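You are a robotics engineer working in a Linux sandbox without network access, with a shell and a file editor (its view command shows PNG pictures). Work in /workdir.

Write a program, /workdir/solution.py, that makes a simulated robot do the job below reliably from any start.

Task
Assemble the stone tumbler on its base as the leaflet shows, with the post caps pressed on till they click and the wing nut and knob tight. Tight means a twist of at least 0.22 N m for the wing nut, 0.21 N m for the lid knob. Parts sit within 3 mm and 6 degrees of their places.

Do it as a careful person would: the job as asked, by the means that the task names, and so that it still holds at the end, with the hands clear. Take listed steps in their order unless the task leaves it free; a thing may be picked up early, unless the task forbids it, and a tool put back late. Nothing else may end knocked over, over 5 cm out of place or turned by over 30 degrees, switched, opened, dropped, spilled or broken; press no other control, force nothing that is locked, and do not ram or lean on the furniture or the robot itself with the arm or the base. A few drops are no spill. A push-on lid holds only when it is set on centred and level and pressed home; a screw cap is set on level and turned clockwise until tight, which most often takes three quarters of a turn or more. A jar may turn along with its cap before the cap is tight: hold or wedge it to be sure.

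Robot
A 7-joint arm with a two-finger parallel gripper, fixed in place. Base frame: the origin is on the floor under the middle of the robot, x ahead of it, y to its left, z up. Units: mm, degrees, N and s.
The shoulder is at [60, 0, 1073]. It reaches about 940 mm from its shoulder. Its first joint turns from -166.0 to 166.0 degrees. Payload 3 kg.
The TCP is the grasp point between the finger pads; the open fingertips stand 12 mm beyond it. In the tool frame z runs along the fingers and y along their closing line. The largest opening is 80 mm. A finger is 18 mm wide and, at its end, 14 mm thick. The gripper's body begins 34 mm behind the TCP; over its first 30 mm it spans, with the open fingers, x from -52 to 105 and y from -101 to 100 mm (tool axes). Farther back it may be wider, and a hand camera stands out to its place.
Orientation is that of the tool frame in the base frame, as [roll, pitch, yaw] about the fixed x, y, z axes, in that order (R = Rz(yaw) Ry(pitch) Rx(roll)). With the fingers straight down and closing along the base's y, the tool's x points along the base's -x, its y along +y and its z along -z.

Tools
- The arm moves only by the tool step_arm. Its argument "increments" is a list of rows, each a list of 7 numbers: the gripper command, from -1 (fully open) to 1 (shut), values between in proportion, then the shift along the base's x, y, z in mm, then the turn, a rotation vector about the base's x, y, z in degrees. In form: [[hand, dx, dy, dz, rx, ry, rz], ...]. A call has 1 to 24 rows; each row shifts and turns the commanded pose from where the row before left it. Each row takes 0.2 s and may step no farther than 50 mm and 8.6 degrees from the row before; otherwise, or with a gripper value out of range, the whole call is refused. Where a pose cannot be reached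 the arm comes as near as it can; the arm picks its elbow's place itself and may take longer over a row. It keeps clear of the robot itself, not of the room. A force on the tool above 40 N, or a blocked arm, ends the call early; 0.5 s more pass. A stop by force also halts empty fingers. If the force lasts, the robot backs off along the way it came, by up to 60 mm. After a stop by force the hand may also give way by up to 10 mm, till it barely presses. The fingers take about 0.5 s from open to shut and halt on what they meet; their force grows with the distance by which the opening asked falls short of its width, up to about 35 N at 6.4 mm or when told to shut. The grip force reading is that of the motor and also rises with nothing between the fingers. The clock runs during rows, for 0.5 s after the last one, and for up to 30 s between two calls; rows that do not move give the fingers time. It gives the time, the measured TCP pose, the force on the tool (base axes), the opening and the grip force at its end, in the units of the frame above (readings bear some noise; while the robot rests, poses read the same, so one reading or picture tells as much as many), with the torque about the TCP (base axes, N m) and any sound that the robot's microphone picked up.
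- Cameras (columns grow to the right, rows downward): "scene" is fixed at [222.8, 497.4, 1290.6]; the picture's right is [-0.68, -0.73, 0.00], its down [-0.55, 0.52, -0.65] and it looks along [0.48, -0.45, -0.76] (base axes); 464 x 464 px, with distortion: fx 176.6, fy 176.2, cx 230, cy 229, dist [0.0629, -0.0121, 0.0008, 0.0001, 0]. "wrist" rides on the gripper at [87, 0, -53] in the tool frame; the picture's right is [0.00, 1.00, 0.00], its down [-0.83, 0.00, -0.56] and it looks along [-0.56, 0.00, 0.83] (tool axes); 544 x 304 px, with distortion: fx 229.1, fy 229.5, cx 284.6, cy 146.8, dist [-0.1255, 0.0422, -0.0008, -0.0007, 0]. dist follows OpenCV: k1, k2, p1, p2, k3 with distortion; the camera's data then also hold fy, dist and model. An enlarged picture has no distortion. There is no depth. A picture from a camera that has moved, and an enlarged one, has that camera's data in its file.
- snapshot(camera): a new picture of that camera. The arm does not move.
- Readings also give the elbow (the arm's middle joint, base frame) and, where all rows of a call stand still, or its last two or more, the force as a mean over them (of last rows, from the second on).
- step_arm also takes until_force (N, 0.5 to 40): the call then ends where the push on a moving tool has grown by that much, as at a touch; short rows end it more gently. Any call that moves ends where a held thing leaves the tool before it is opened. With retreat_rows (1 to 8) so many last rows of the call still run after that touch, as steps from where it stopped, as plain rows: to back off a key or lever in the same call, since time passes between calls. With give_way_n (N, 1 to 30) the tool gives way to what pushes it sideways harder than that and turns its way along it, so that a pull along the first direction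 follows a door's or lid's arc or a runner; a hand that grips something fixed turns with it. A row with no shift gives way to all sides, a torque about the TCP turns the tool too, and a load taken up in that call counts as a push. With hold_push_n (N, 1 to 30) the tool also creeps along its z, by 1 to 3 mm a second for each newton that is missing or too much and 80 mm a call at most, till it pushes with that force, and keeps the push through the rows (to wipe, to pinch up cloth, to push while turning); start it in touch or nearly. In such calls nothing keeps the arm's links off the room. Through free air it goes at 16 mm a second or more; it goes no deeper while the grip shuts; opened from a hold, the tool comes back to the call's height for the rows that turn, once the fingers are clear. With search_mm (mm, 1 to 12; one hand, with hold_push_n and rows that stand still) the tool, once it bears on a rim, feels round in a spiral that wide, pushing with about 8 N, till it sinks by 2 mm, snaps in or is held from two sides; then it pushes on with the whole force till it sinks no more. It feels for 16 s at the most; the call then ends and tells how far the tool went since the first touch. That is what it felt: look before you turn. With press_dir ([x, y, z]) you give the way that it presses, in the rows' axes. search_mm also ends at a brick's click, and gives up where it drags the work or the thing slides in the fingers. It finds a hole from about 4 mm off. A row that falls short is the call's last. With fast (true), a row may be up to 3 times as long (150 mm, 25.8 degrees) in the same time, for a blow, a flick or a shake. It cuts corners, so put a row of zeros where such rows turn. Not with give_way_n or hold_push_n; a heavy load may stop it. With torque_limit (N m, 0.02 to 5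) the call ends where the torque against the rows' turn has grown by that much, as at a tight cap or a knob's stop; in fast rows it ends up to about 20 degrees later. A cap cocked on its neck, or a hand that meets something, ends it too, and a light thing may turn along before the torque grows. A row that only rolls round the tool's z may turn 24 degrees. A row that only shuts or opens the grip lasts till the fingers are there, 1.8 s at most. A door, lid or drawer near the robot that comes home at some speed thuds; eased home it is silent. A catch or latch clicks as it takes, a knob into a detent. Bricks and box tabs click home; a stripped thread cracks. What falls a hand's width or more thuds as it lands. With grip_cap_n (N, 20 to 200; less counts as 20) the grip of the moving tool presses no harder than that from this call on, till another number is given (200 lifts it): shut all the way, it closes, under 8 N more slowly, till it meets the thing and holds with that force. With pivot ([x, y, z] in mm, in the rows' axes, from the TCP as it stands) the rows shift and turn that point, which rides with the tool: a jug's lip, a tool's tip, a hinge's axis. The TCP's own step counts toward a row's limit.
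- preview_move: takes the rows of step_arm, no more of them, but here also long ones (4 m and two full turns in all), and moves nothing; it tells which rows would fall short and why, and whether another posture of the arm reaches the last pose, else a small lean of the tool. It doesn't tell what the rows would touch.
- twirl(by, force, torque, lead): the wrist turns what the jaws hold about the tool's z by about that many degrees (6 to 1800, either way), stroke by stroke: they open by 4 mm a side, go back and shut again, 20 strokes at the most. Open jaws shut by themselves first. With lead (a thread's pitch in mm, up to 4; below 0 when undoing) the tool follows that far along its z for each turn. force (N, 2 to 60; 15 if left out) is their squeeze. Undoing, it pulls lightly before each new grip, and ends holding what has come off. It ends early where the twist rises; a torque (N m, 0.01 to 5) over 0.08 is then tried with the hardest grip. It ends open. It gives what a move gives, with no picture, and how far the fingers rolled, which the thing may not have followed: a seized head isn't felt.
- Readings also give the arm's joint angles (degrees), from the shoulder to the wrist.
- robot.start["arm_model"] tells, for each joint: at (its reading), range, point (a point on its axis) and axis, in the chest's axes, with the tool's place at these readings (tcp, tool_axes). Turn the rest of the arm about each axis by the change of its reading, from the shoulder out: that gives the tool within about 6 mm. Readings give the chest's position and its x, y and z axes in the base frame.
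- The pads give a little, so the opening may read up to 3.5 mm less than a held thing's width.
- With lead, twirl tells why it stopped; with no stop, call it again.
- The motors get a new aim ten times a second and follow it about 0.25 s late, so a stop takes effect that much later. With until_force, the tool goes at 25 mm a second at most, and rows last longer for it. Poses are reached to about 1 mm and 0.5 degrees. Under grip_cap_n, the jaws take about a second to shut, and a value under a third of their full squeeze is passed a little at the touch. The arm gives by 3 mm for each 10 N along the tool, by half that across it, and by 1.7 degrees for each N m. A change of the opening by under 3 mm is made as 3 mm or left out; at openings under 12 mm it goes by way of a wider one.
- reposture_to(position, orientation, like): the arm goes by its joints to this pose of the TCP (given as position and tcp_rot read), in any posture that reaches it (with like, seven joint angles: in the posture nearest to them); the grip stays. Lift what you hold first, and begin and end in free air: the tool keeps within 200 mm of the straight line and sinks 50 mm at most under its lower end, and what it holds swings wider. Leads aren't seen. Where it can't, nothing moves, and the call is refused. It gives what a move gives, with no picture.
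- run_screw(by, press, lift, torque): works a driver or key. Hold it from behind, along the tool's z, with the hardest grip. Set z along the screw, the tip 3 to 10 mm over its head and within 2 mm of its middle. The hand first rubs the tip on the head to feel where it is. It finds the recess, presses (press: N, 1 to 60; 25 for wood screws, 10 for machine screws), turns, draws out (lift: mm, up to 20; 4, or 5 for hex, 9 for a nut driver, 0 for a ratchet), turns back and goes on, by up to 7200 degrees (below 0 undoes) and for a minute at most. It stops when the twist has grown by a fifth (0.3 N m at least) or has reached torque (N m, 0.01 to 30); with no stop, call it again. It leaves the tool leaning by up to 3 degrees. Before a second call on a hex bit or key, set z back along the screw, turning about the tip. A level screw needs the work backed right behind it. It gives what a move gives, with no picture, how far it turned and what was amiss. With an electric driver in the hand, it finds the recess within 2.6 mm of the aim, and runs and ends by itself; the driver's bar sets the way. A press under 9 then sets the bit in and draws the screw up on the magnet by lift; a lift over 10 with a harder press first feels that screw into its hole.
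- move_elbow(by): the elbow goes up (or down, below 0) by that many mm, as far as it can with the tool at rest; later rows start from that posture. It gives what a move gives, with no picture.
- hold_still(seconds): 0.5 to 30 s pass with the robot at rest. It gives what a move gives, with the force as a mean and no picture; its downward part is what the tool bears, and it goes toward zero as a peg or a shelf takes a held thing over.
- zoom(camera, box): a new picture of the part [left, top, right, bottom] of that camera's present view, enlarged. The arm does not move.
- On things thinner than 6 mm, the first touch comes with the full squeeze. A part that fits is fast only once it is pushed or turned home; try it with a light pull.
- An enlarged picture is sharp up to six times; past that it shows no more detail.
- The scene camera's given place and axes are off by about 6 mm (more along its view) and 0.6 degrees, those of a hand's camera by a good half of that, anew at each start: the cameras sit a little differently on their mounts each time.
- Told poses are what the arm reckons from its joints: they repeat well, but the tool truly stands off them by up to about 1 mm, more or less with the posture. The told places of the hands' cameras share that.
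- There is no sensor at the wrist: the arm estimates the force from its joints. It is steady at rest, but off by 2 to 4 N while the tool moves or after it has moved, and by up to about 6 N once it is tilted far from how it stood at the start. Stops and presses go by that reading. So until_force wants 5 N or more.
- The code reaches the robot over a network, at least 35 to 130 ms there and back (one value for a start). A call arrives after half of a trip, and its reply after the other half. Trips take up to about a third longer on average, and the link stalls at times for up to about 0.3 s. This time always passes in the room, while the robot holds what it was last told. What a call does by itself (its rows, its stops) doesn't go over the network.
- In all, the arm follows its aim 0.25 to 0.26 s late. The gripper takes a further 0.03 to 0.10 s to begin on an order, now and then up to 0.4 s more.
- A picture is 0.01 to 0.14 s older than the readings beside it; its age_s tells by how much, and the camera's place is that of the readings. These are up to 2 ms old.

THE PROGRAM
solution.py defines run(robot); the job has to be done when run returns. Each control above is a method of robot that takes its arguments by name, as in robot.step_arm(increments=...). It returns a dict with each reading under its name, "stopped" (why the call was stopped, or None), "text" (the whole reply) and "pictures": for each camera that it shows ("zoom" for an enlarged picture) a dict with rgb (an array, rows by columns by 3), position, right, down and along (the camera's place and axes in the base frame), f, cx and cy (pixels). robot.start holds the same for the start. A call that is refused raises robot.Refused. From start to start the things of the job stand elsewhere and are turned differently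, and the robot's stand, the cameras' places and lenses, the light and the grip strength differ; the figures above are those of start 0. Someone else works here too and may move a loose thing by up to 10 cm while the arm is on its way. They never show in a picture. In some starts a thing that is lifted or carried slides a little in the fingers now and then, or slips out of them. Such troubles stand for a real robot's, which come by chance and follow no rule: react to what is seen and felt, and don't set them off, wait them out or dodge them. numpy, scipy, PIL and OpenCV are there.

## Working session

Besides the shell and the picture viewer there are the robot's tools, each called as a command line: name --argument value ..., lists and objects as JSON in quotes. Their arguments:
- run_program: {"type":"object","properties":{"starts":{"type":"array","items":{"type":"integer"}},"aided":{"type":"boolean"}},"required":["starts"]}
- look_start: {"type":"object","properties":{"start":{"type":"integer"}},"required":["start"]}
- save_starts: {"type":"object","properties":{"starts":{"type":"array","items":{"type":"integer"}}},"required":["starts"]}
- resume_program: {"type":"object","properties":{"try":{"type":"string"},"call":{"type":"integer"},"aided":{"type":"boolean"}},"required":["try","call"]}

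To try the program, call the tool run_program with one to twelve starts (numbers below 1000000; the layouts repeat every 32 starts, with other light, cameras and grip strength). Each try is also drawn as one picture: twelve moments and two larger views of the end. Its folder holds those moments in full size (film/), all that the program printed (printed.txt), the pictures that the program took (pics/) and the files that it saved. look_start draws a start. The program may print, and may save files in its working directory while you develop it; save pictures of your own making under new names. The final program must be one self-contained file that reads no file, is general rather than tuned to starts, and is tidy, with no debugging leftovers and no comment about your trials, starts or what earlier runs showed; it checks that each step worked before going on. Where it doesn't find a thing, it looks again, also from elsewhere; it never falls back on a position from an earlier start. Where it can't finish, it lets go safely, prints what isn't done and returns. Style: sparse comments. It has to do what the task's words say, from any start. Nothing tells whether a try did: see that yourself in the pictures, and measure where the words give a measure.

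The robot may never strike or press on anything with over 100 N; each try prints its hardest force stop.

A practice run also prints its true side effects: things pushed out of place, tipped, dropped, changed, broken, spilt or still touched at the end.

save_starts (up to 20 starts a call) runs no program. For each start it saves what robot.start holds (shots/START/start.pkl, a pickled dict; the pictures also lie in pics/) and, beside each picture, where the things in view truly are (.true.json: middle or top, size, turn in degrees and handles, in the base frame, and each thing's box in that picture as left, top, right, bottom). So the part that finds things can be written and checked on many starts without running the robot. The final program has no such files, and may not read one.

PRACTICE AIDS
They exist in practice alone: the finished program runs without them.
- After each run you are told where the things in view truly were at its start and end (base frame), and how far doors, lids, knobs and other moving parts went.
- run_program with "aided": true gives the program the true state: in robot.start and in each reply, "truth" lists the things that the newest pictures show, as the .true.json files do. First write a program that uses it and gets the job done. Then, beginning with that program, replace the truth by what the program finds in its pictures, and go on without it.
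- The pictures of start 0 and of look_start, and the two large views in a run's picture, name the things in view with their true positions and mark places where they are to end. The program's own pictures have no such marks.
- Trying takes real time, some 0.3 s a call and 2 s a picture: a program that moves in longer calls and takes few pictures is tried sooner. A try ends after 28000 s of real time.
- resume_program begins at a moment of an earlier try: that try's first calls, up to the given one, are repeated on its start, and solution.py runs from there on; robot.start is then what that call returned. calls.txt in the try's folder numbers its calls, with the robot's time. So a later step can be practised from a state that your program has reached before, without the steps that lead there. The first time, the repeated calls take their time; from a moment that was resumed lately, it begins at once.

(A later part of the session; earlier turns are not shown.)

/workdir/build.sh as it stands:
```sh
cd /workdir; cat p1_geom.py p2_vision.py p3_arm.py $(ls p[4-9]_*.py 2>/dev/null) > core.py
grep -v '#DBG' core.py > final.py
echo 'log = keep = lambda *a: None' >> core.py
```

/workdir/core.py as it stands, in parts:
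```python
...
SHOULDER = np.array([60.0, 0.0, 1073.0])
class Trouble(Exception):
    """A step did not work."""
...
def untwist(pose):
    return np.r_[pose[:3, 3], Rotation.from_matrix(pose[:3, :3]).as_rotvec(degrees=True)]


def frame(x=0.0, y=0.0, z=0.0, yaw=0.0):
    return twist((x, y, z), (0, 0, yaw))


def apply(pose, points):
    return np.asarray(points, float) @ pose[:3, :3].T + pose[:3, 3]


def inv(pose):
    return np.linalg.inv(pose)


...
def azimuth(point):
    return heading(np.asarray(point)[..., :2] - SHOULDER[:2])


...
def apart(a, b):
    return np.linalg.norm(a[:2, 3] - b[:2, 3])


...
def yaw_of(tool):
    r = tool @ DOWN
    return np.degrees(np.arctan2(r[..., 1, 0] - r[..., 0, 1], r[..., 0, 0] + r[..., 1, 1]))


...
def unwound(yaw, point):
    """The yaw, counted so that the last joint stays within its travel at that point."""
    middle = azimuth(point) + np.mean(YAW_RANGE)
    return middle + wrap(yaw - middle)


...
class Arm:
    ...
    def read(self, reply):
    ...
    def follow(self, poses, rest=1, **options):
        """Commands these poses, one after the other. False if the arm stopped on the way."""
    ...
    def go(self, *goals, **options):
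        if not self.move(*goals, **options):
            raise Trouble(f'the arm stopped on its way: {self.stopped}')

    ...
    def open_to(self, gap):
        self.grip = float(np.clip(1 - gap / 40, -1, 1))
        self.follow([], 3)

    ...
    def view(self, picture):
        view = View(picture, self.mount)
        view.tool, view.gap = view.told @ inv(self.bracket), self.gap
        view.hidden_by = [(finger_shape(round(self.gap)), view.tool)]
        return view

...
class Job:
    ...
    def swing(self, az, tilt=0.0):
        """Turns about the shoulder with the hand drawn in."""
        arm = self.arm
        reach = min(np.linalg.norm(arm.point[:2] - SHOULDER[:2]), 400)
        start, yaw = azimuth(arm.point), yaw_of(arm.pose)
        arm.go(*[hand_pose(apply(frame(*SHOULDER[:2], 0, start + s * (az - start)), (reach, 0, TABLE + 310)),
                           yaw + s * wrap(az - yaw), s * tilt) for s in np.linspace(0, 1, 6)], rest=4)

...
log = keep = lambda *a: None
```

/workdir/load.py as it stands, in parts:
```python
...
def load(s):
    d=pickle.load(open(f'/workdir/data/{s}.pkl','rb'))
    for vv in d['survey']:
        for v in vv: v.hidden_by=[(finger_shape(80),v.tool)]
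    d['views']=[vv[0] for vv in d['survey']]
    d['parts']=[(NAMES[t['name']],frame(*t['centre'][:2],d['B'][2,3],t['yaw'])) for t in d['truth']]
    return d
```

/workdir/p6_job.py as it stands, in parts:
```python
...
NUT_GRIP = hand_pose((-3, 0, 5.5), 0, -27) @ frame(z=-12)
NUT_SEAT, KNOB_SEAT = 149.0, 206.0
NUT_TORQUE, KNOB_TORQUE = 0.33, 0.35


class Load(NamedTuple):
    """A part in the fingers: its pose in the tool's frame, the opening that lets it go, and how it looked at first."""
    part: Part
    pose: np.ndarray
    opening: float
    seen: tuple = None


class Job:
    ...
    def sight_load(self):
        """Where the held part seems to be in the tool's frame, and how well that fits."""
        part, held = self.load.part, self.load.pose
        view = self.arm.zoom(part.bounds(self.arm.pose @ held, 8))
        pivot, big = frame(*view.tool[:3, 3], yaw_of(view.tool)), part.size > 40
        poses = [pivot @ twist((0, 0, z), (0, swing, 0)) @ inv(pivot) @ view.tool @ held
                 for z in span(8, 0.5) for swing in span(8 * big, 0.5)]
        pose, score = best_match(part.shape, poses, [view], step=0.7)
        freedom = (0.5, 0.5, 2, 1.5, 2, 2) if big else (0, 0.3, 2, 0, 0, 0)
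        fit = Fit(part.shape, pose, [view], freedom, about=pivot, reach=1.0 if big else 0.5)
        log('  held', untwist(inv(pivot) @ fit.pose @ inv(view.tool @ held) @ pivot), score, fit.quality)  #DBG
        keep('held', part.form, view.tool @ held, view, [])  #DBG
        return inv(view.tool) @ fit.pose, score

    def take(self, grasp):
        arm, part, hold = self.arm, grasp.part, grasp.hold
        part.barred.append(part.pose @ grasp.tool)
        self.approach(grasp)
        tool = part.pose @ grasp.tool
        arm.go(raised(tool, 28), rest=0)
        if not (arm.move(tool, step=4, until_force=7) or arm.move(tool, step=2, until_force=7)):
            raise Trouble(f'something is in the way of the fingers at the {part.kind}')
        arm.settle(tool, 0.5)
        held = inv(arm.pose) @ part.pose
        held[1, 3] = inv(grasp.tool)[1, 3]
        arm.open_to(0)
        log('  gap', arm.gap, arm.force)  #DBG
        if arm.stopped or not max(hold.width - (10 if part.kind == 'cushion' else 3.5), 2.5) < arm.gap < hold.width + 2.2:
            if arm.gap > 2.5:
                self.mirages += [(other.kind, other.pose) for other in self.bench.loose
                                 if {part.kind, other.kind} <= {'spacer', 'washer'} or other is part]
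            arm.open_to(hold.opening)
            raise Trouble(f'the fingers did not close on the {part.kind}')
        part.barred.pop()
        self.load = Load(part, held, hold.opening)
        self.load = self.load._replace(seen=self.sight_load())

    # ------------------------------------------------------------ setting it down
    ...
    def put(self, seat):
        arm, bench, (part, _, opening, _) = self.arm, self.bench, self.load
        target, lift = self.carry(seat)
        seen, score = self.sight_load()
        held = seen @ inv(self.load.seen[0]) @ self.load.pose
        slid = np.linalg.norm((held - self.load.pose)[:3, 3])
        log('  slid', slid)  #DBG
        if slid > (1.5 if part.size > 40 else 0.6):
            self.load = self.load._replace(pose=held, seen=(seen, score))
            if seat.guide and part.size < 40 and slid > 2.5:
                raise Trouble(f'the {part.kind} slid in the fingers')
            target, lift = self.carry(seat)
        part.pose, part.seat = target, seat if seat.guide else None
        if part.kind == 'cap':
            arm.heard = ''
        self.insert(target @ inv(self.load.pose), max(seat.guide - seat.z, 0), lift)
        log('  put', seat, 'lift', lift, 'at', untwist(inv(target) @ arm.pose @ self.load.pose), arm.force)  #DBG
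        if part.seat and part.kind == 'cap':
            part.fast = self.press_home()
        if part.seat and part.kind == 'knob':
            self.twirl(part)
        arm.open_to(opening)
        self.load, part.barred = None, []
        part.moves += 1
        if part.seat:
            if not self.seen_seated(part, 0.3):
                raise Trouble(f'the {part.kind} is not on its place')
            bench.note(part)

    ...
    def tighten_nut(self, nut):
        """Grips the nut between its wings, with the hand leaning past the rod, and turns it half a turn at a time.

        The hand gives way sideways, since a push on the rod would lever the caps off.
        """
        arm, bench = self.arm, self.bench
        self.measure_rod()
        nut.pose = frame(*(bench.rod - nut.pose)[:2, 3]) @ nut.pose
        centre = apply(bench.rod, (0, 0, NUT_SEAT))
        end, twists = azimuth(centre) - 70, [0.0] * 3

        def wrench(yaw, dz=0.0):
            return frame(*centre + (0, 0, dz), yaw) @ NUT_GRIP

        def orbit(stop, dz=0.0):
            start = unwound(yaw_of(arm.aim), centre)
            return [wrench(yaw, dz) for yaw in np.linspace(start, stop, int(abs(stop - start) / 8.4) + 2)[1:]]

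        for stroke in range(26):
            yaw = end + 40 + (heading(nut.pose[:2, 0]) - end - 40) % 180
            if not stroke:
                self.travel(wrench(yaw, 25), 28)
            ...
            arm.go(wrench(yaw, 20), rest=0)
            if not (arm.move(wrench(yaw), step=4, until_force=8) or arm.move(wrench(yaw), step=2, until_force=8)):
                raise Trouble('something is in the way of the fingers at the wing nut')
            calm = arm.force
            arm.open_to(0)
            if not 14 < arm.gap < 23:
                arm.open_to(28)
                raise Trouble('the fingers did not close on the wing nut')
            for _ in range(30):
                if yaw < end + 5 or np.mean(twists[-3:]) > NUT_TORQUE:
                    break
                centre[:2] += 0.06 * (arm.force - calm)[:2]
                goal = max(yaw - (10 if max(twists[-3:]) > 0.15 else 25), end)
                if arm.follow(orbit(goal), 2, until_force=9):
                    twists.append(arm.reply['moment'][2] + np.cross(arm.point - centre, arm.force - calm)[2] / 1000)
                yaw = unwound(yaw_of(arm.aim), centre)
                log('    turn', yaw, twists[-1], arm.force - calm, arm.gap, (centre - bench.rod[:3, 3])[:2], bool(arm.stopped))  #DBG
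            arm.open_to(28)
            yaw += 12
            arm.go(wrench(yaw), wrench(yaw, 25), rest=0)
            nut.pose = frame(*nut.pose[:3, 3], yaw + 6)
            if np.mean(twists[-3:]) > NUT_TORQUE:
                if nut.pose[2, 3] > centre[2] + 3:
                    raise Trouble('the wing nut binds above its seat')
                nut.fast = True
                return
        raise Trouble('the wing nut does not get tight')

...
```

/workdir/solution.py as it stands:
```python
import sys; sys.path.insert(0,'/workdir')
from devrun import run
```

View /workdir/v.png

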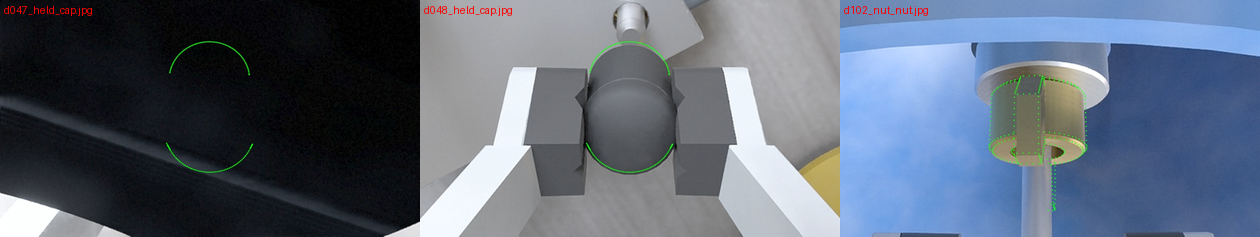

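```bash
cd /workdir && cat ed.py
python3 - <<'E'
import re
s=open('p6_job.py').read()
def sub(a,b):
    global s
    assert s.count(a)==1,(s.count(a),a)
    s=s.replace(a,b)
sub('''        The hand gives way sideways, since a push on the rod would lever the caps off.
''','''        The hand gives way sideways, since a push on the rod would lever the caps off. The twist that the arm reckons
        is too rough to go by; but from about 0.45 N m on the wings prise the shut fingers apart.
''')
sub('''        centre = apply(bench.rod, (0, 0, NUT_SEAT))
        end, twists = azimuth(centre) - 70, [0.0] * 3

        def wrench(yaw, dz=0.0):
            return frame(*centre + (0, 0, dz), yaw) @ NUT_GRIP
''','''        centre, give = apply(bench.rod, (0, 0, NUT_SEAT)), np.zeros(2)
        end = azimuth(centre) - 70

        def wrench(yaw, dz=0.0):
            return frame(*centre + (*give, dz), yaw) @ NUT_GRIP
''')
a=s.index("            for _ in range(30):\n                if yaw < end + 5")
b=s.index("        raise Trouble('the wing nut does not get tight')")
s=s[:a]+'''            gaps, height = [arm.gap], nut.pose[2, 3] - centre[2]
            while yaw > end + 5 and len(gaps) < 30 and gaps[-1] < min(gaps) + PRISED:
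                give[:] = 0.92 * give + 0.06 * (arm.force - calm)[:2]
                arm.follow(orbit(max(yaw - (25 if height > 1.2 else 12), end)), 2, until_force=9)
                gaps.append(arm.gap)
                yaw = unwound(yaw_of(arm.aim), centre)
                log('    turn', yaw, arm.reply['moment'][2] + np.cross(arm.point - centre, arm.force - calm)[2] / 1000, np.dot(arm.reply['moment'], -arm.pose[:3, 2]), arm.force - calm, arm.gap, arm.reply['gripper_force'], give, bool(arm.stopped))  #DBG
            arm.open_to(28)
            yaw += 12
            arm.go(wrench(yaw), wrench(yaw, 25), rest=0)
            nut.pose = frame(*nut.pose[:3, 3], yaw + 6)
            if gaps[-1] >= min(gaps) + PRISED:
                if height > 3:
                    raise Trouble('the wing nut binds above its seat')
                nut.fast = True
                return
'''+s[b:]
sub('''NUT_TORQUE, KNOB_TORQUE = 0.33, 0.35
''','''PRISED, KNOB_TORQUE = 1.2, 0.35
''')
sub('''    seen: tuple = None
''','''    seen: np.ndarray = None
''')
sub('''        """Where the held part seems to be in the tool's frame, and how well that fits."""
''','''        """Where the held part seems to be in the tool's frame; None if it can't be made out."""
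''')
sub('''        return inv(view.tool) @ fit.pose, score
''','''        return inv(view.tool) @ fit.pose if score > 0.28 else None
''')
sub('''        self.load = Load(part, held, hold.opening)
        self.load = self.load._replace(seen=self.sight_load())
''','''        self.load = Load(part, held, hold.opening, held)
        if (seen := self.sight_load()) is not None:
            self.load = self.load._replace(seen=seen)
''')
sub('''        seen, score = self.sight_load()
        held = seen @ inv(self.load.seen[0]) @ self.load.pose
''','''        seen = self.sight_load()
        held = self.load.pose if seen is None else seen @ inv(self.load.seen) @ self.load.pose
''')
sub("seen=(seen, score))","seen=seen)")
sub("    seen: np.ndarray = None\n","    seen: np.ndarray\n")
open('p6_job.py','w').write(s)
E
sh build.sh; grep -h '  held' runs/03[3-9]*/log.txt runs/04*/log.txt | awk '{print $(NF-1)}' | sort -n | head -20 | tr '\n' ' '
```

```text
def sub(f,a,b):
    s=open(f).read(); assert s.count(a)==1,(f,a,s.count(a)); open(f,'w').write(s.replace(a,b))
def between(f,a,b,new):
    s=open(f).read(); assert s.count(a)==1,(f,a,s.count(a)); i=s.index(a); j=s.index(b,i) if b else len(s); open(f,'w').write(s[:i]+new+s[j:])
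0.00 0.14 0.36 0.39 0.39 0.40 0.41 0.43 0.43 0.44 0.44 0.47 0.47 0.48 0.50 0.50 0.52 0.52 0.52 0.53 
```

run_program --starts '[15]' --aided true

```text
start 15: the program ran to its end; ended at 1726 s after 875 calls; force stops 1, the hardest at 40 N; side effects: pressed on rack with the arm or base; picture: runs/043_start15/film.png
truly, at the start (base frame, mm): drive coupling middle [562.0, 130.0, 746.0], turned -93.0 degrees; coil spring middle [824.0, 138.0, 747.0], turned 52.0 degrees; coil spring middle [567.0, 33.0, 747.0], turned -64.0 degrees; coil spring middle [794.0, 192.0, 747.0], turned 158.0 degrees; coil spring middle [572.0, -51.0, 747.0], turned -15.0 degrees; bowl platform middle [761.0, -60.0, 794.0], turned 127.0 degrees; bowl cushion middle [491.0, 97.0, 735.0], turned 68.0 degrees; tumbler bowl middle [776.0, 326.0, 767.0], turned -174.0 degrees; steel spacer middle [623.0, -85.0, 735.0], turned 166.0 degrees; bowl lid middle [540.0, 354.0, 744.0], turned 51.0 degrees; nylon washer middle [623.0, 2.0, 735.0], turned 160.0 degrees; post cap middle [670.0, 334.0, 740.0], turned -5.0 degrees; post cap middle [506.0, 157.0, 740.0], turned 176.0 degrees; post cap middle [479.0, -143.0, 740.0], turned -147.0 degrees; post cap middle [537.0, -4.0, 740.0], turned 93.0 degrees; wing nut middle [547.0, -175.0, 739.0], turned 77.0 degrees
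truly, at the end (base frame, mm): coil spring middle [648.0, 74.0, 797.0], turned 158.0 degrees; bowl platform middle [698.0, 125.0, 878.0], turned -179.0 degrees; tumbler bowl middle [698.0, 126.0, 866.0], turned -161.0 degrees; bowl lid middle [698.0, 125.0, 912.0], turned 54.0 degrees; nylon washer middle [698.0, 126.0, 931.0], turned -177.0 degrees; post cap middle [648.0, 75.0, 830.0], turned -5.0 degrees; post cap middle [648.0, 175.0, 829.0], turned -165.0 degrees; post cap middle [748.0, 75.0, 829.0], turned -150.0 degrees; lid knob middle [698.0, 125.0, 945.0], turned 9.0 degrees
Setback: the arm stopped on its way: stopped in row 4: the held thing left the tool; the commanded pose is now the measured one.
Setback: the fingers did not close on the spring.
Setback: the knob is not where it was seen.
The tumbler is assembled.
```

```bash
cd /workdir && grep -nE 'GRASP|!|PRINT|real|  nut' runs/043_start15/log.txt | cut -c1-260; grep -E '    turn' runs/043_start15/log.txt | tail -22
```

```text
24:GRASP bowl 4.28 tilt 32.00 bowl@[ -6. 349.] TABLE 72.90
38:GRASP coupling 0.02 tilt 0.00 coupling@[0 0] 126.20
47:   ! 65 step_arm stopped in row 4: the held thing left the tool; the commanded pose is now the measured one  [561.4, 131.0, 854.0] [4.4, 16.6, 9.7, 133.8, -5.6, 29.9, -68.8] []
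48:PRINT Setback: the arm stopped on its way: stopped in row 4: the held thing left the tool; the commanded pose is now the measured one.
70:GRASP coupling 0.02 tilt 0.00 coupling@[0 0] 213.60
85:GRASP spring 0.72 tilt 0.00 spring@[50 50] 252.30
91:   ! 120 step_arm stopped in row 1: the force on the tool passed its limit at 40 N (the readings are from after the stop); the commanded pose is now the measured one  [571.9, -50.9, 758.6] [-7.6, 30.0, 1.5, 132.0, -2.6, 18.1, -43.7] []
93:PRINT Setback: the fingers did not close on the spring.
110:GRASP spring 0.73 tilt 0.00 spring@[50 50] 308.30
126:GRASP spring 0.75 tilt 0.00 spring@[ 50 -50] 352.10
141:GRASP spring 1.25 tilt 12.00 spring@[-50  50] 390.60
157:GRASP spring 2.98 tilt 6.00 spring@[-50 -50] 427.70
172:GRASP platform 0.00 tilt 0.00 platform@[0 0] 461.80
187:GRASP cap 0.70 tilt 0.00 cap@[-50 -50] 494.70
203:   ! 263 step_arm None snap [647.9, 74.6, 836.0] [2.0, 27.9, 5.2, 118.2, -4.0, 33.7, -60.4] []
207:GRASP cap 0.84 tilt 6.00 cap@[50 50] 535.00
223:   ! 284 step_arm None snap [748.6, 175.3, 835.2] [7.9, 48.8, 8.5, 79.4, -7.6, 58.3, -2.1] []
227:GRASP cap 0.84 tilt 6.00 cap@[-50  50] 574.70
241:   ! 308 step_arm None snap [648.1, 176.1, 837.9] [-4.1, 34.2, 23.1, 109.2, -26.4, 45.2, -44.6] []
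245:GRASP cap 0.86 tilt 6.00 cap@[ 50 -50] 618.40
261:   ! 334 step_arm None snap [747.9, 75.1, 837.5] [-13.5, 47.7, 24.6, 85.8, -20.1, 56.7, 26.6] []
265:GRASP cushion 2.16 tilt 6.00 cushion@[0 0] 662.10
280:GRASP bowl 2.58 tilt 40.00 bowl@[0 0] 695.40
302:GRASP spacer 0.72 tilt 0.00 spacer@[0 0] 750.40
322:GRASP nut 1.10 tilt 0.00 nut@[0 0] 796.50
347:  nut 154.50 80.02 0.56 0.32 0.32
355:  nut 153.50 -49.81 0.60 0.30 0.28
365:  nut 153.50 -40.81 0.59 0.33 0.31
374:   ! 479 step_arm stopped in row 4: the arm was blocked (forearm on something outside); the commanded pose is now the measured one  [693.9, 130.2, 896.5] [74.8, 55.6, -65.2, 109.5, 35.4, 41.0, 56.5] []
376:  nut 152.50 -43.35 0.37 0.22 0.21
385:   ! 495 step_arm stopped in row 2: the arm was blocked (forearm on something outside); the commanded pose is now the measured one  [692.2, 131.8, 895.5] [76.0, 54.6, -64.8, 112.5, 38.3, 35.5, 46.8] []
387:   ! 496 step_arm stopped in row 2: the arm was blocked (forearm on something outside); the commanded pose is now the measured one  [693.0, 130.3, 895.4] [75.6, 54.9, -64.9, 111.7, 37.6, 36.9, 49.4] []
389:   ! 497 step_arm stopped in row 2: the arm was blocked (forearm on something outside); the commanded pose is now the measured one  [693.4, 129.4, 895.9] [75.5, 55.4, -65.2, 111.1, 37.5, 38.0, 51.0] []
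391:  nut 152.50 -54.18 0.34 0.22 0.19
399:   ! 512 step_arm stopped in row 4: the arm was blocked (forearm on something outside); the commanded pose is now the measured one  [693.3, 131.1, 894.7] [75.8, 54.8, -64.7, 112.3, 39.1, 35.5, 45.1] []
401:   ! 513 step_arm stopped in row 2: the arm was blocked; the commanded pose is now the measured one  [693.5, 129.7, 894.7] [75.5, 55.1, -64.9, 111.7, 38.6, 36.8, 47.8] []
403:   ! 514 step_arm stopped in row 2: the arm was blocked (forearm on something outside); the commanded pose is now the measured one  [693.4, 129.0, 894.7] [75.4, 55.3, -65.1, 111.3, 38.4, 37.8, 49.5] []
405:   ! 515 step_arm stopped in row 2: the arm was blocked (forearm on something outside); the commanded pose is now the measured one  [693.7, 128.6, 894.8] [75.3, 55.6, -65.2, 110.8, 38.2, 38.7, 50.9] []
407:  nut 151.50 -36.68 0.36 0.19 0.14
416:   ! 531 step_arm stopped in row 3: the arm was blocked (forearm on something outside); the commanded pose is now the measured one  [692.9, 131.0, 893.8] [75.1, 53.0, -63.3, 113.3, 37.6, 33.2, 44.0] []
418:   ! 532 step_arm stopped in row 2: the arm was blocked (forearm on something outside); the commanded pose is now the measured one  [693.2, 130.9, 893.9] [75.7, 55.0, -64.7, 112.1, 39.4, 36.0, 45.8] []
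420:   ! 533 step_arm stopped in row 2: the arm was blocked (forearm on something outside); the commanded pose is now the measured one  [693.3, 131.1, 894.0] [75.6, 55.0, -64.8, 111.7, 38.9, 36.8, 47.8] []
422:   ! 534 step_arm stopped in row 2: the arm was blocked; the commanded pose is now the measured one  [693.4, 131.0, 894.4] [75.4, 55.4, -65.0, 111.1, 38.7, 37.9, 49.5] []
424:   ! 535 step_arm stopped in row 2: the arm was blocked (forearm on something outside); the commanded pose is now the measured one  [693.7, 131.5, 894.2] [75.2, 55.2, -64.9, 110.8, 37.9, 38.5, 51.2] []
426:  nut 150.50 -36.56 0.65 0.35 0.32
435:   ! 551 step_arm stopped in row 3: the arm was blocked; the commanded pose is now the measured one  [692.3, 129.1, 895.2] [76.2, 55.0, -65.1, 112.9, 41.2, 35.0, 42.6] []
437:   ! 552 step_arm stopped in row 2: the arm was blocked (forearm on something outside); the commanded pose is now the measured one  [692.3, 129.1, 895.3] [76.1, 55.1, -65.2, 112.6, 40.8, 35.7, 44.0] []
439:   ! 553 step_arm stopped in row 2: the arm was blocked (forearm on something outside); the commanded pose is now the measured one  [692.6, 129.0, 895.3] [76.1, 55.2, -65.3, 112.4, 40.8, 36.1, 44.6] []
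441:   ! 554 step_arm stopped in row 2: the arm was blocked (forearm on something outside); the commanded pose is now the measured one  [693.1, 129.0, 895.6] [75.9, 55.3, -65.3, 112.0, 40.4, 36.8, 45.9] []
443:   ! 555 step_arm stopped in row 2: the arm was blocked; the commanded pose is now the measured one  [693.8, 129.4, 895.5] [75.0, 54.4, -64.6, 111.6, 38.7, 36.9, 47.9] []
445:   ! 556 step_arm stopped in row 2: the arm was blocked (forearm on something outside); the commanded pose is now the measured one  [694.0, 129.6, 895.4] [74.1, 53.2, -63.6, 111.3, 35.7, 37.2, 51.7] []
447:  nut 150.50 -36.19 0.50 0.26 0.20
456:   ! 572 step_arm stopped in row 3: the arm was blocked (forearm on something outside); the commanded pose is now the measured one  [692.8, 131.6, 896.2] [75.5, 53.1, -63.9, 113.3, 38.5, 33.7, 43.2] []
458:   ! 573 step_arm stopped in row 2: the arm was blocked (forearm on something outside); the commanded pose is now the measured one  [692.7, 130.2, 896.3] [76.1, 54.8, -65.1, 112.6, 40.5, 35.6, 43.9] []
460:   ! 574 step_arm stopped in row 2: the arm was blocked (forearm on something outside); the commanded pose is now the measured one  [692.9, 129.9, 896.6] [76.0, 55.2, -65.4, 112.0, 40.5, 36.7, 45.5] []
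462:   ! 575 step_arm stopped in row 2: the arm was blocked (forearm on something outside); the commanded pose is now the measured one  [693.2, 130.1, 896.6] [75.9, 55.3, -65.4, 111.7, 40.3, 37.2, 46.6] []
464:   ! 576 step_arm stopped in row 2: the arm was blocked (forearm on something outside); the commanded pose is now the measured one  [693.3, 130.5, 896.4] [75.7, 55.1, -65.3, 111.5, 39.7, 37.7, 47.9] []
466:   ! 577 step_arm stopped in row 2: the arm was blocked (forearm on something outside); the commanded pose is now the measured one  [693.5, 130.4, 896.4] [75.5, 55.2, -65.4, 111.1, 39.3, 38.3, 49.2] []
468:   ! 578 step_arm stopped in row 2: the arm was blocked (forearm on something outside); the commanded pose is now the measured one  [694.4, 130.4, 896.4] [73.7, 52.8, -63.2, 110.8, 33.9, 37.9, 54.4] []
470:  nut 149.50 -37.69 0.58 0.30 0.27
487:   ! 602 step_arm stopped in row 2: the arm was blocked (forearm on something outside); the commanded pose is now the measured one  [692.8, 130.1, 896.1] [74.9, 53.0, -63.7, 112.7, 37.1, 34.9, 46.4] []
489:   ! 603 step_arm stopped in row 2: the arm was blocked (forearm on something outside); the commanded pose is now the measured one  [693.3, 129.4, 896.2] [75.8, 55.4, -65.4, 111.6, 39.9, 37.4, 46.8] []
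491:   ! 604 step_arm stopped in row 1: the arm was blocked (forearm on something outside); the commanded pose is now the measured one  [693.2, 129.3, 896.3] [75.8, 55.4, -65.4, 111.6, 39.9, 37.4, 46.9] []
493:   ! 605 step_arm stopped in row 2: the arm was blocked (forearm on something outside); the commanded pose is now the measured one  [693.4, 129.4, 896.3] [75.6, 55.6, -65.5, 111.1, 39.8, 38.2, 48.3] []
495:   ! 606 step_arm stopped in row 1: the arm was blocked (forearm on something outside); the commanded pose is now the measured one  [693.3, 129.4, 896.3] [75.7, 55.5, -65.5, 111.2, 39.7, 38.2, 48.3] []
497:   ! 607 step_arm stopped in row 2: the arm was blocked (forearm on something outside); the commanded pose is now the measured one  [693.3, 129.5, 896.3] [75.6, 55.6, -65.6, 111.0, 39.6, 38.7, 49.1] []
499:   ! 608 step_arm stopped in row 1: the arm was blocked (forearm on something outside); the commanded pose is now the measured one  [693.7, 128.9, 896.4] [75.5, 55.5, -65.5, 111.0, 39.6, 38.7, 49.1] []
500:  nut 149.50 -35.82 0.32 0.17 0.14
517:   ! 632 step_arm stopped in row 2: the arm was blocked (forearm on something outside); the commanded pose is now the measured one  [692.2, 131.5, 895.8] [75.2, 52.5, -63.4, 113.6, 38.0, 32.9, 43.2] []
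519:   ! 633 step_arm stopped in row 2: the arm was blocked; the commanded pose is now the measured one  [692.4, 129.3, 896.0] [76.2, 54.9, -65.1, 112.9, 40.8, 35.1, 43.3] []
521:   ! 634 step_arm stopped in row 2: the arm was blocked (forearm on something outside); the commanded pose is now the measured one  [692.7, 129.5, 896.0] [75.9, 55.1, -65.2, 112.2, 40.3, 36.4, 45.5] []
523:   ! 635 step_arm stopped in row 2: the arm was blocked (forearm on something outside); the commanded pose is now the measured one  [693.2, 129.3, 896.1] [75.9, 55.3, -65.4, 111.9, 40.3, 36.8, 46.1] []
525:   ! 636 step_arm stopped in row 2: the arm was blocked (forearm on something outside); the commanded pose is now the measured one  [693.1, 129.2, 896.2] [75.9, 55.3, -65.4, 111.9, 40.3, 37.0, 46.4] []
527:   ! 637 step_arm stopped in row 2: the arm was blocked (forearm on something outside); the commanded pose is now the measured one  [693.2, 129.6, 896.1] [75.6, 55.3, -65.4, 111.4, 39.8, 37.8, 47.7] []
529:   ! 638 step_arm stopped in row 2: the arm was blocked (forearm on something outside); the commanded pose is now the measured one  [693.4, 129.2, 896.3] [75.6, 55.6, -65.6, 111.1, 39.9, 38.5, 48.9] []
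531:   ! 639 step_arm stopped in row 2: the arm was blocked (forearm on something outside); the commanded pose is now the measured one  [693.5, 129.4, 896.2] [75.5, 55.6, -65.5, 110.8, 39.6, 39.0, 49.6] []
533:  nut 149.50 -36.40 0.38 0.19 0.15
550:   ! 664 step_arm stopped in row 2: the arm was blocked; the commanded pose is now the measured one  [693.1, 131.3, 895.3] [74.9, 52.8, -63.3, 113.0, 37.0, 33.8, 45.5] []
552:   ! 665 step_arm stopped in row 2: the arm was blocked; the commanded pose is now the measured one  [693.6, 129.3, 895.6] [75.8, 55.3, -65.2, 111.9, 39.7, 36.7, 46.5] []
554:   ! 666 step_arm stopped in row 2: the arm was blocked (forearm on something outside); the commanded pose is now the measured one  [693.6, 129.2, 895.8] [75.8, 55.5, -65.4, 111.5, 39.8, 37.5, 47.8] []
556:   ! 667 step_arm stopped in row 1: the arm was blocked (forearm on something outside); the commanded pose is now the measured one  [693.6, 129.2, 895.8] [75.7, 55.4, -65.4, 111.5, 39.7, 37.5, 47.9] []
558:   ! 668 step_arm stopped in row 2: the arm was blocked (forearm on something outside); the commanded pose is now the measured one  [693.6, 129.2, 895.8] [75.7, 55.4, -65.4, 111.5, 39.7, 37.6, 48.0] []
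560:   ! 669 step_arm stopped in row 2: the arm was blocked (forearm on something outside); the commanded pose is now the measured one  [693.5, 129.2, 895.9] [75.6, 55.6, -65.5, 111.1, 39.7, 38.3, 49.2] []
562:   ! 670 step_arm stopped in row 1: the arm was blocked (forearm on something outside); the commanded pose is now the measured one  [693.0, 128.3, 895.9] [75.6, 55.5, -65.5, 111.3, 39.6, 38.3, 49.2] []
563:  nut 148.50 -23.87 0.28 0.19 0.15
581:   ! 694 step_arm stopped in row 2: the arm was blocked (forearm on something outside); the commanded pose is now the measured one  [692.9, 130.8, 893.0] [76.0, 54.7, -64.5, 113.1, 41.4, 33.8, 40.6] []
583:   ! 695 step_arm stopped in row 2: the arm was blocked (forearm on something outside); the commanded pose is now the measured one  [693.4, 131.7, 893.2] [75.1, 53.8, -63.7, 112.6, 38.7, 34.5, 44.5] []
585:   ! 696 step_arm stopped in row 2: the arm was blocked (forearm on something outside); the commanded pose is now the measured one  [693.5, 130.2, 893.5] [75.5, 55.4, -65.0, 111.6, 40.5, 37.0, 45.9] []
587:   ! 697 step_arm stopped in row 2: the arm was blocked (forearm on something outside); the commanded pose is now the measured one  [693.4, 130.6, 893.5] [75.3, 55.3, -65.0, 111.3, 39.9, 37.8, 47.4] []
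589:   ! 698 step_arm stopped in row 2: the arm was blocked; the commanded pose is now the measured one  [694.0, 131.0, 893.4] [74.5, 54.1, -64.0, 111.1, 37.6, 37.7, 50.0] []
591:   ! 699 step_arm stopped in row 2: the arm was blocked (forearm on something outside); the commanded pose is now the measured one  [693.8, 131.9, 893.6] [75.1, 55.2, -64.8, 110.8, 38.7, 38.5, 50.5] []
593:  nut 148.50 -60.60 0.46 0.30 0.17
608:   ! 721 step_arm stopped in row 2: the arm was blocked (forearm on something outside); the commanded pose is now the measured one  [692.5, 130.8, 896.4] [76.3, 54.5, -64.9, 113.2, 41.0, 34.3, 42.1] []
610:   ! 722 step_arm stopped in row 2: the arm was blocked (forearm on something outside); the commanded pose is now the measured one  [692.7, 130.7, 896.5] [76.3, 54.8, -65.1, 112.9, 40.9, 34.9, 43.2] []
612:   ! 723 step_arm stopped in row 2: the arm was blocked (forearm on something outside); the commanded pose is now the measured one  [692.7, 130.7, 896.5] [76.2, 54.8, -65.1, 112.7, 40.9, 35.3, 43.9] []
614:   ! 724 step_arm stopped in row 2: the arm was blocked (forearm on something outside); the commanded pose is now the measured one  [692.9, 130.9, 896.7] [76.1, 55.0, -65.2, 112.4, 40.9, 35.8, 44.7] []
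616:   ! 725 step_arm stopped in row 1: the arm was blocked (forearm on something outside); the commanded pose is now the measured one  [692.7, 130.7, 896.6] [76.2, 54.8, -65.2, 112.7, 41.1, 35.5, 44.4] []
618:   ! 726 step_arm stopped in row 2: the arm was blocked (forearm on something outside); the commanded pose is now the measured one  [692.9, 130.6, 896.9] [76.2, 55.0, -65.3, 112.4, 41.0, 35.9, 45.3] []
620:   ! 727 step_arm stopped in row 1: the arm was blocked (forearm on something outside); the commanded pose is now the measured one  [692.8, 130.5, 896.8] [76.3, 54.9, -65.3, 112.6, 41.1, 35.8, 45.2] []
622:   ! 728 step_arm stopped in row 2: the arm was blocked; the commanded pose is now the measured one  [693.1, 130.7, 896.9] [76.0, 55.1, -65.4, 112.1, 41.1, 36.6, 46.3] []
624:   ! 729 step_arm stopped in row 2: the arm was blocked (forearm on something outside); the commanded pose is now the measured one  [692.9, 130.7, 896.9] [76.0, 55.1, -65.4, 112.0, 41.0, 36.9, 46.7] []
626:   ! 730 step_arm stopped in row 2: the arm was blocked (forearm on something outside); the commanded pose is now the measured one  [693.2, 130.9, 896.9] [75.9, 55.2, -65.4, 111.8, 41.1, 37.2, 47.3] []
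628:   ! 731 step_arm stopped in row 2: the arm was blocked (forearm on something outside); the commanded pose is now the measured one  [693.3, 130.9, 897.0] [75.8, 55.2, -65.5, 111.7, 41.1, 37.5, 47.7] []
630:   ! 732 step_arm stopped in row 2: the arm was blocked (forearm on something outside); the commanded pose is now the measured one  [693.2, 130.9, 897.0] [75.9, 55.2, -65.5, 111.7, 41.2, 37.4, 47.9] []
632:   ! 733 step_arm stopped in row 2: the arm was blocked (forearm on something outside); the commanded pose is now the measured one  [693.4, 130.8, 897.1] [75.8, 55.3, -65.6, 111.4, 41.0, 38.1, 48.6] []
634:  nut 148.50 -33.33 0.55 0.24 0.23
644:GRASP lid 0.00 tilt 0.00 lid@[0 0] 1377.20
664:GRASP washer 0.27 tilt 6.00 washer@[0 0] 1423.00
684:GRASP knob 0.00 tilt 0.00 knob@[0 0] 1469.20
694:PRINT Setback: the knob is not where it was seen.
701:GRASP knob 0.00 tilt 0.00 knob@[0 0] 1566.30
720:   ! 871 twirl the twist at the wrist rose to the torque asked for  [697.4, 124.6, 951.6] [12.9, 24.8, -1.9, 102.3, 0.3, 53.4, -35.6] []
724:PRINT The tumbler is assembled.
725:real 1950 {'zoom': [143, 80.59999999999998], 'step_arm': [695, 1561.0999999999983], 'snapshot': [33, 19.1], 'reposture_to': [2, 2.0], 'twirl': [2, 146.3]}
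    turn -44.60 -0.00 -0.05 [ 0.72 -2.29 -0.89] 16.80 31.70 [ 0.44 -0.27] False
    turn -47.48 -0.17 -0.14 [ 1.32  0.28 -1.18] 16.80 32.20 [ 0.44 -0.38] True
    turn -48.43 -0.08 -0.07 [ 1.92  1.58 -0.68] 16.80 31.80 [ 0.49 -0.34] True
    turn -49.19 -0.08 -0.05 [ 1.52  1.18 -0.98] 16.80 31.70 [ 0.56 -0.21] True
    turn -50.04 -0.22 -0.22 [ 0.62  0.88 -0.98] 16.80 31.80 [ 0.61 -0.13] True
    turn -49.82 -0.03 -0.03 [ 3.22  3.08 -1.58] 16.80 32.50 [ 0.6  -0.06] True
    turn -50.85 -0.17 -0.10 [ 1.42  1.68 -1.78] 16.80 32.00 [0.74 0.13] True
    turn -50.67 0.04 0.06 [ 2.72  6.38 -0.28] 16.80 32.00 [0.77 0.22] True
    turn -51.83 -0.01 -0.02 [-0.08  2.78 -1.38] 16.80 32.10 [0.87 0.58] True
    turn -52.23 -0.05 -0.01 [ 2.42  0.08 -1.88] 16.80 31.70 [0.8 0.7] True
    turn -52.97 -0.06 -0.03 [ 1.02  2.18 -1.58] 16.80 32.30 [0.88 0.65] True
    turn -53.37 0.01 -0.01 [ 0.82 -0.32 -1.28] 16.80 32.10 [0.87 0.73] True
    turn -53.63 -0.07 -0.13 [ 1.52 -1.12 -1.18] 16.80 32.60 [0.85 0.65] True
    turn -54.33 0.04 0.00 [ 2.22 -0.82 -2.38] 16.80 32.10 [0.87 0.53] True
    turn 126.67 0.27 0.34 [-2.77 -3.59  1.73] 16.80 31.90 [0.53 0.29] False
    turn 114.67 0.07 0.04 [-2.24 -3.27  3.52] 16.80 31.60 [0.32 0.05] False
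    turn 102.67 0.20 0.22 [-2.98 -4.38  1.67] 17.00 31.90 [ 0.16 -0.15] False
    turn 90.67 0.38 0.41 [-0.21 -5.18  2.76] 17.00 31.70 [-0.03 -0.4 ] False
    turn 78.67 0.58 0.46 [-0.48 -5.22  2.74] 17.20 32.60 [-0.04 -0.68] False
    turn 66.67 0.47 0.29 [-1.23 -4.47  2.8 ] 17.40 31.80 [-0.07 -0.94] False
    turn 54.67 0.57 0.38 [ 0.05 -4.02  0.9 ] 17.80 31.60 [-0.14 -1.13] False
    turn 42.67 0.49 0.31 [ 4.65 -3.64  1.53] 19.90 32.20 [-0.12 -1.28] False
```

View /workdir/runs/043_start15/film.png

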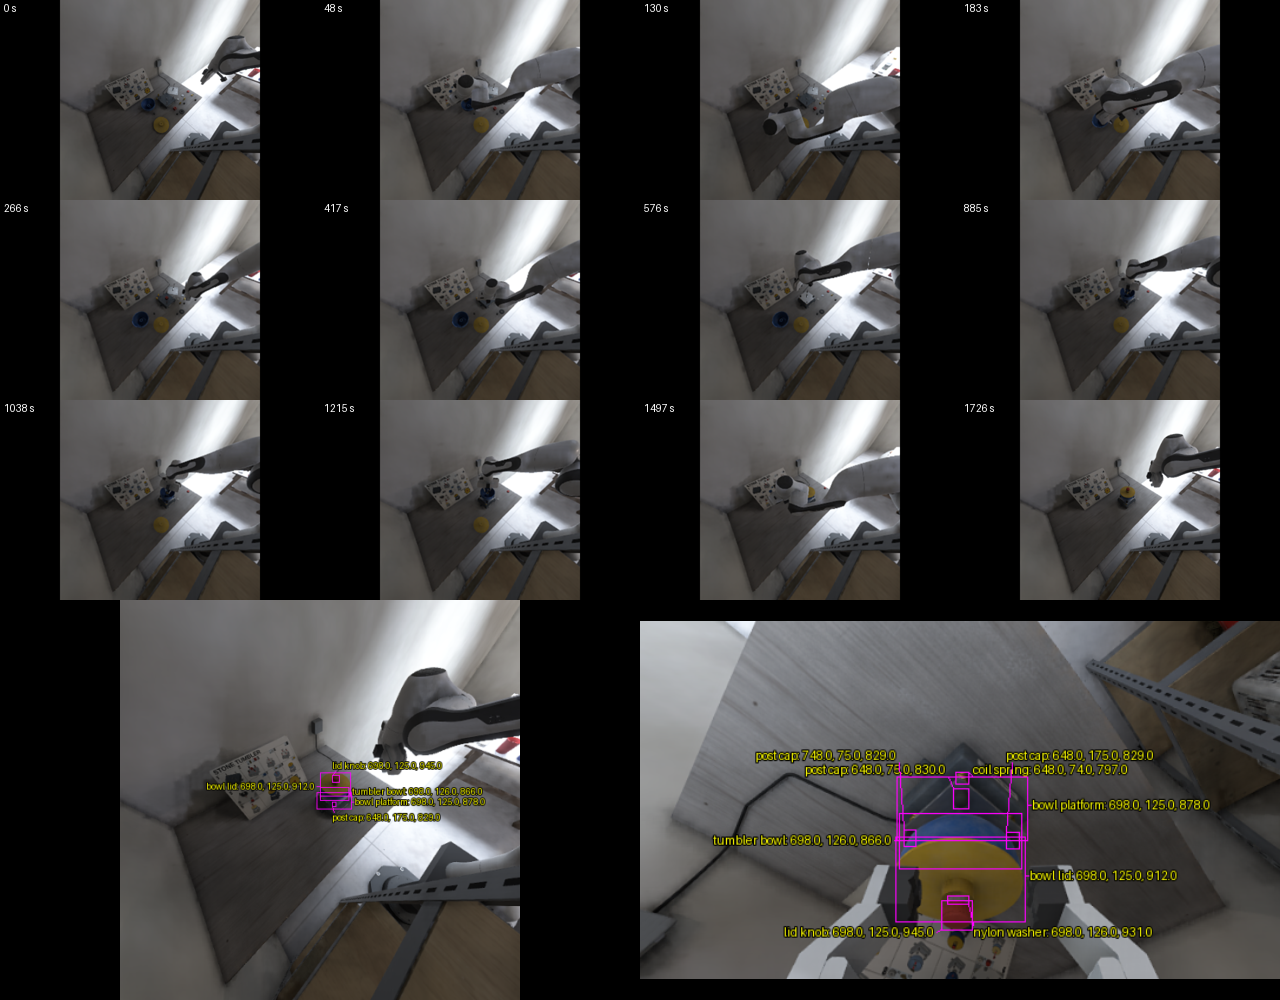

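```bash
cd /workdir && sed -n '85,93p;684,700p' runs/043_start15/log.txt | cut -c1-150; cat bases.py; grep -n "def posture" -A42 p5_plan.py; grep -n "def strain" -A22 p5_plan.py; grep -n "FOREARM\|SHELF" p5_plan.py
cat > exp.py <<'E'
import core, devrun, pickle, copy
from core import *
from devrun import log, keep
def main(robot):
    job=Job(robot); a=job.arm
    def el(tag):
        e=apply(frame(yaw=-azimuth(a.point)), a.reply['elbow'] - SHOULDER)
        log(tag,f"t={a.reply['t']:.0f} yaw={unwound(yaw_of(a.pose),a.point)-azimuth(a.point):.0f} el={np.round(e)} j={np.round(a.reply['joint angles'])} {a.stopped or ''}")
    job.swing(10); el('swing')
    for c in ((698,125,900),(540,100,930)):
        c=np.array(c,float); az=azimuth(c); w=lambda y,dz=0: frame(*c+(0,0,dz),az+y)@NUT_GRIP
        a.go(w(110,120),w(110,25)); el('start')
        for k in range(3):
            for y in range(110,-70,-30):
                a.follow([w(y-d) for d in (7.5,15,22.5,30)],2)
                if k==0 or y==-40: el('  fwd')
            a.follow([w(y,25) for y in np.arange(-70,111,7.5)],2); el('back')
            if k>=1:
                p=a.pose.copy(); r=robot.move_elbow(by=300); a.read(r); el('elbow'); log(r['text'][:200].replace('\n',' | '), untwist(inv(p)@a.pose))
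        a.go(w(110,120))
def run(robot): devrun.run(robot,main)
E
echo "import sys; sys.path.insert(0,'/workdir')
from exp import run" > solution.py
```

```text
GRASP spring 0.72 tilt 0.00 spring@[50 50] 252.30
  sight spring [0.18 1.22 0.  ] 0.91 0.43 0.71
   # 15 [([572.0, -51.0, 747.0], 0)]
  sight spring [-0.3   0.71  0.  ] 0.84 0.47 0.65
   # 16 [([572.0, -51.0, 747.0], 0)]
  crossing [-0.22 -0.  ]
   ! 120 step_arm stopped in row 1: the force on the tool passed its limit at 40 N (the readings are from after the stop); the commanded pose is now t
  gap 18.30 [-1.91  0.38  1.62]
PRINT Setback: the fingers did not close on the spring.
GRASP knob 0.00 tilt 0.00 knob@[0 0] 1469.20
  rod [-0.03 -0.1 ] 0.47 0.52
   # 118 
  rod [-0.04 -0.16] 0.61 0.57
   # 119 
  rod at [-0.06 -0.15]
  sight knob [ 0.3 -0.9  0. ] 0.90 0.96 0.78
   # 120 [([615.0, -189.0, 739.0], 0)]
  sight knob [-3.34  2.8  -0.  ] 0.02 0.02 0.07
   # 121 
PRINT Setback: the knob is not where it was seen.
inspect [ 678.41 -211.88    0.02] knob 0.93 lying knob 0.51 upturned knob 0.75
   # 122 [([679.0, -212.0, 739.0], 0)]
   # 123 [([679.0, -212.0, 739.0], 0)]
   # 124 [([679.0, -212.0, 739.0], 0)]
found knob [ 678.41 -211.88    0.02] 0.84
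straighten [212.15 129.08 212.  ]
BASES={0:(597,225,0),1:(654,-190,-45),2:(600,329,0),3:(672,-160,-45),4:(600,221,0),5:(594,224,0),6:(645,317,0),7:(591,365,0),8:(600,338,0),9:(345,575,45),10:(660,335,0),11:(675,242,0),12:(261,572,45),13:(648,215,0),14:(495,326,0),15:(705,116,0)}
NAMES={'drive coupling':'coupling','coil spring':'spring','bowl platform':'platform','bowl cushion':'cushion','tumbler bowl':'bowl','steel spacer':'spacer','bowl lid':'lid','nylon washer':'washer','post cap':'cap','wing nut':'nut','lid knob':'knob'}
22:def posture(tools):
23-    """With the elbow straight up: where the last joint sits, where the two before it cross, and the way to the elbow."""
24-    z = tools[:, :3, 2]
25-    last = tools[:, :3, 3] - 207 * z
26-    wrist = last + 88 * unit(SHOULDER - last)
27-    for _ in range(3):
28-        back, far = unit(SHOULDER - wrist), np.linalg.norm(SHOULDER - wrist, axis=1, keepdims=True)
29-        angle = np.arccos(np.clip((LOWER_ARM ** 2 - UPPER_ARM ** 2 + far ** 2) / (2 * LOWER_ARM * far), -1, 1)) + 0.21
30-        forearm = np.cos(angle) * back + np.sin(angle) * unit((0, 0, 1) - back * back[:, 2:])
31-        square = forearm - z * (forearm * z).sum(1, keepdims=True)
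32-        wrist = last + 88 * unit(square * np.sign((square * back).sum(1, keepdims=True)))
33-    return last, wrist, forearm
34-
35-
36-def strain(tools):
37-    """A cost that grows toward the limits of the arm's reach and of its last joint, and toward a straight wrist."""
38-    last, wrist, forearm = posture(tools)
39-    stretch, side = np.linalg.norm(wrist - SHOULDER, axis=1), unit(wrist - last)
40-    bend = np.degrees(np.arctan2((forearm * side).sum(1), -(forearm * tools[:, :3, 2]).sum(1)))
41-    roll = np.abs(wrap(heading(np.einsum('ni,nij->nj', side, tools[:, :3, :2])) - np.mean(YAW_RANGE)))
42-    cost = ((np.maximum(stretch - 660, 0) / 28) ** 2 + (np.maximum(310 - stretch, 0) / 45) ** 2
43-            + (np.clip(20 - bend, 0, 24) / 12) ** 2 + (roll / 170) ** 4)
44-    return np.where((stretch < 712) & (stretch > 215) & (roll < np.ptp(YAW_RANGE) / 2), cost, np.inf)
45-
46-
47-@cache
48-def hand_points(gap):
49-    """The underside of the hand; the body's points lie 3 mm outside it."""
50-    body, fingers = HAND.skin(6), finger_shape(gap).skin(5)
51-    body, fingers = (p[~shape.contains(p + (0, 0, 4))] for p, shape in ((body, HAND), (fingers, finger_shape(gap))))
52-    points = np.vstack([body + (0, 0, 3), fingers])
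53-    return np.float32(points[np.unique(np.round(points / 2.5), axis=0, return_index=True)[1]].T)
54-
55-
56-class Terrain:
57-    """The heights of these (shape, pose) pairs, as a hand that comes straight down meets them."""
58-
59-    def __init__(self, things, near):
60-        self.corner, self.size = np.r_[np.round(near[:2, 3]) - 250.5, 0], 500
61-        points = np.vstack([apply(pose, shape.skin(2.5)) for shape, pose in things])
62-        heights = np.full(self.size ** 2, TABLE - 2, np.float32)
63-        np.maximum.at(heights, self.cells(*(points - self.corner).T[:2]), np.float32(points[:, 2]))
64-        self.maps = [cv2.dilate(heights.reshape(self.size, -1),
36:def strain(tools):
37-    """A cost that grows toward the limits of the arm's reach and of its last joint, and toward a straight wrist."""
38-    last, wrist, forearm = posture(tools)
39-    stretch, side = np.linalg.norm(wrist - SHOULDER, axis=1), unit(wrist - last)
40-    bend = np.degrees(np.arctan2((forearm * side).sum(1), -(forearm * tools[:, :3, 2]).sum(1)))
41-    roll = np.abs(wrap(heading(np.einsum('ni,nij->nj', side, tools[:, :3, :2])) - np.mean(YAW_RANGE)))
42-    cost = ((np.maximum(stretch - 660, 0) / 28) ** 2 + (np.maximum(310 - stretch, 0) / 45) ** 2
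43-            + (np.clip(20 - bend, 0, 24) / 12) ** 2 + (roll / 170) ** 4)
44-    return np.where((stretch < 712) & (stretch > 215) & (roll < np.ptp(YAW_RANGE) / 2), cost, np.inf)
45-
46-
47-@cache
48-def hand_points(gap):
49-    """The underside of the hand; the body's points lie 3 mm outside it."""
50-    body, fingers = HAND.skin(6), finger_shape(gap).skin(5)
51-    body, fingers = (p[~shape.contains(p + (0, 0, 4))] for p, shape in ((body, HAND), (fingers, finger_shape(gap))))
52-    points = np.vstack([body + (0, 0, 3), fingers])
53-    return np.float32(points[np.unique(np.round(points / 2.5), axis=0, return_index=True)[1]].T)
54-
55-
56-class Terrain:
57-    """The heights of these (shape, pose) pairs, as a hand that comes straight down meets them."""
58-
--
216:    def strain(self, tools):
217-        """Costs of poses above the table's things."""
218-        return strain(tools) + self.shelf.link_cost(tools)
219-
220-    def target(self, seat):
221-        return (self.base if seat.guide <= POST_TOP else self.rod) @ frame(*seat.at, seat.z)
222-
223-    def parts(self, *without):
224-        return [part for part in self.fitted + self.loose if part not in without]
225-
226-    def solids(self, parts):
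227-        return [(SHAPES['base'], self.base)] + [(part.shape, part.pose) for part in parts]
228-
229-    def terrain(self, near, parts):
230-        return Terrain(self.solids(parts) + [(FIXTURES, self.base), (SHELF_POST, self.base)], near)
231-
232-    def ceiling(self, *without):
233-        return max(apply(pose, shape.skin(6))[:, 2].max() for shape, pose in self.solids(self.parts(*without)))
234-
235-    def rate_seat(self, seat, tools, gap, parts):
236-        """Costs and lifts for letting go at the seat, with the tool at these poses in the seat's frame."""
237-        tools = self.target(seat) @ tools
238-        cost, lift = self.terrain(self.target(seat), parts).rate(tools, gap, seat.slide)
9:SHELF_POST = Shape([box((-450, -398), (210, 262), (100, 600))])
19:FOREARM = [(0, -5), (0, 35), (0, 75), (50, 72), (100, 62), (150, 45), (200, 22), *product(range(50, 400, 50), [0])]
81:        centres = np.array([(last + wrist) / 2, *(wrist + back * forearm + aside * left for back, aside in FOREARM)])
214:        self.shelf = Terrain([(SHELF_POST, base)], base)
230:        return Terrain(self.solids(parts) + [(FIXTURES, self.base), (SHELF_POST, self.base)], near)
```

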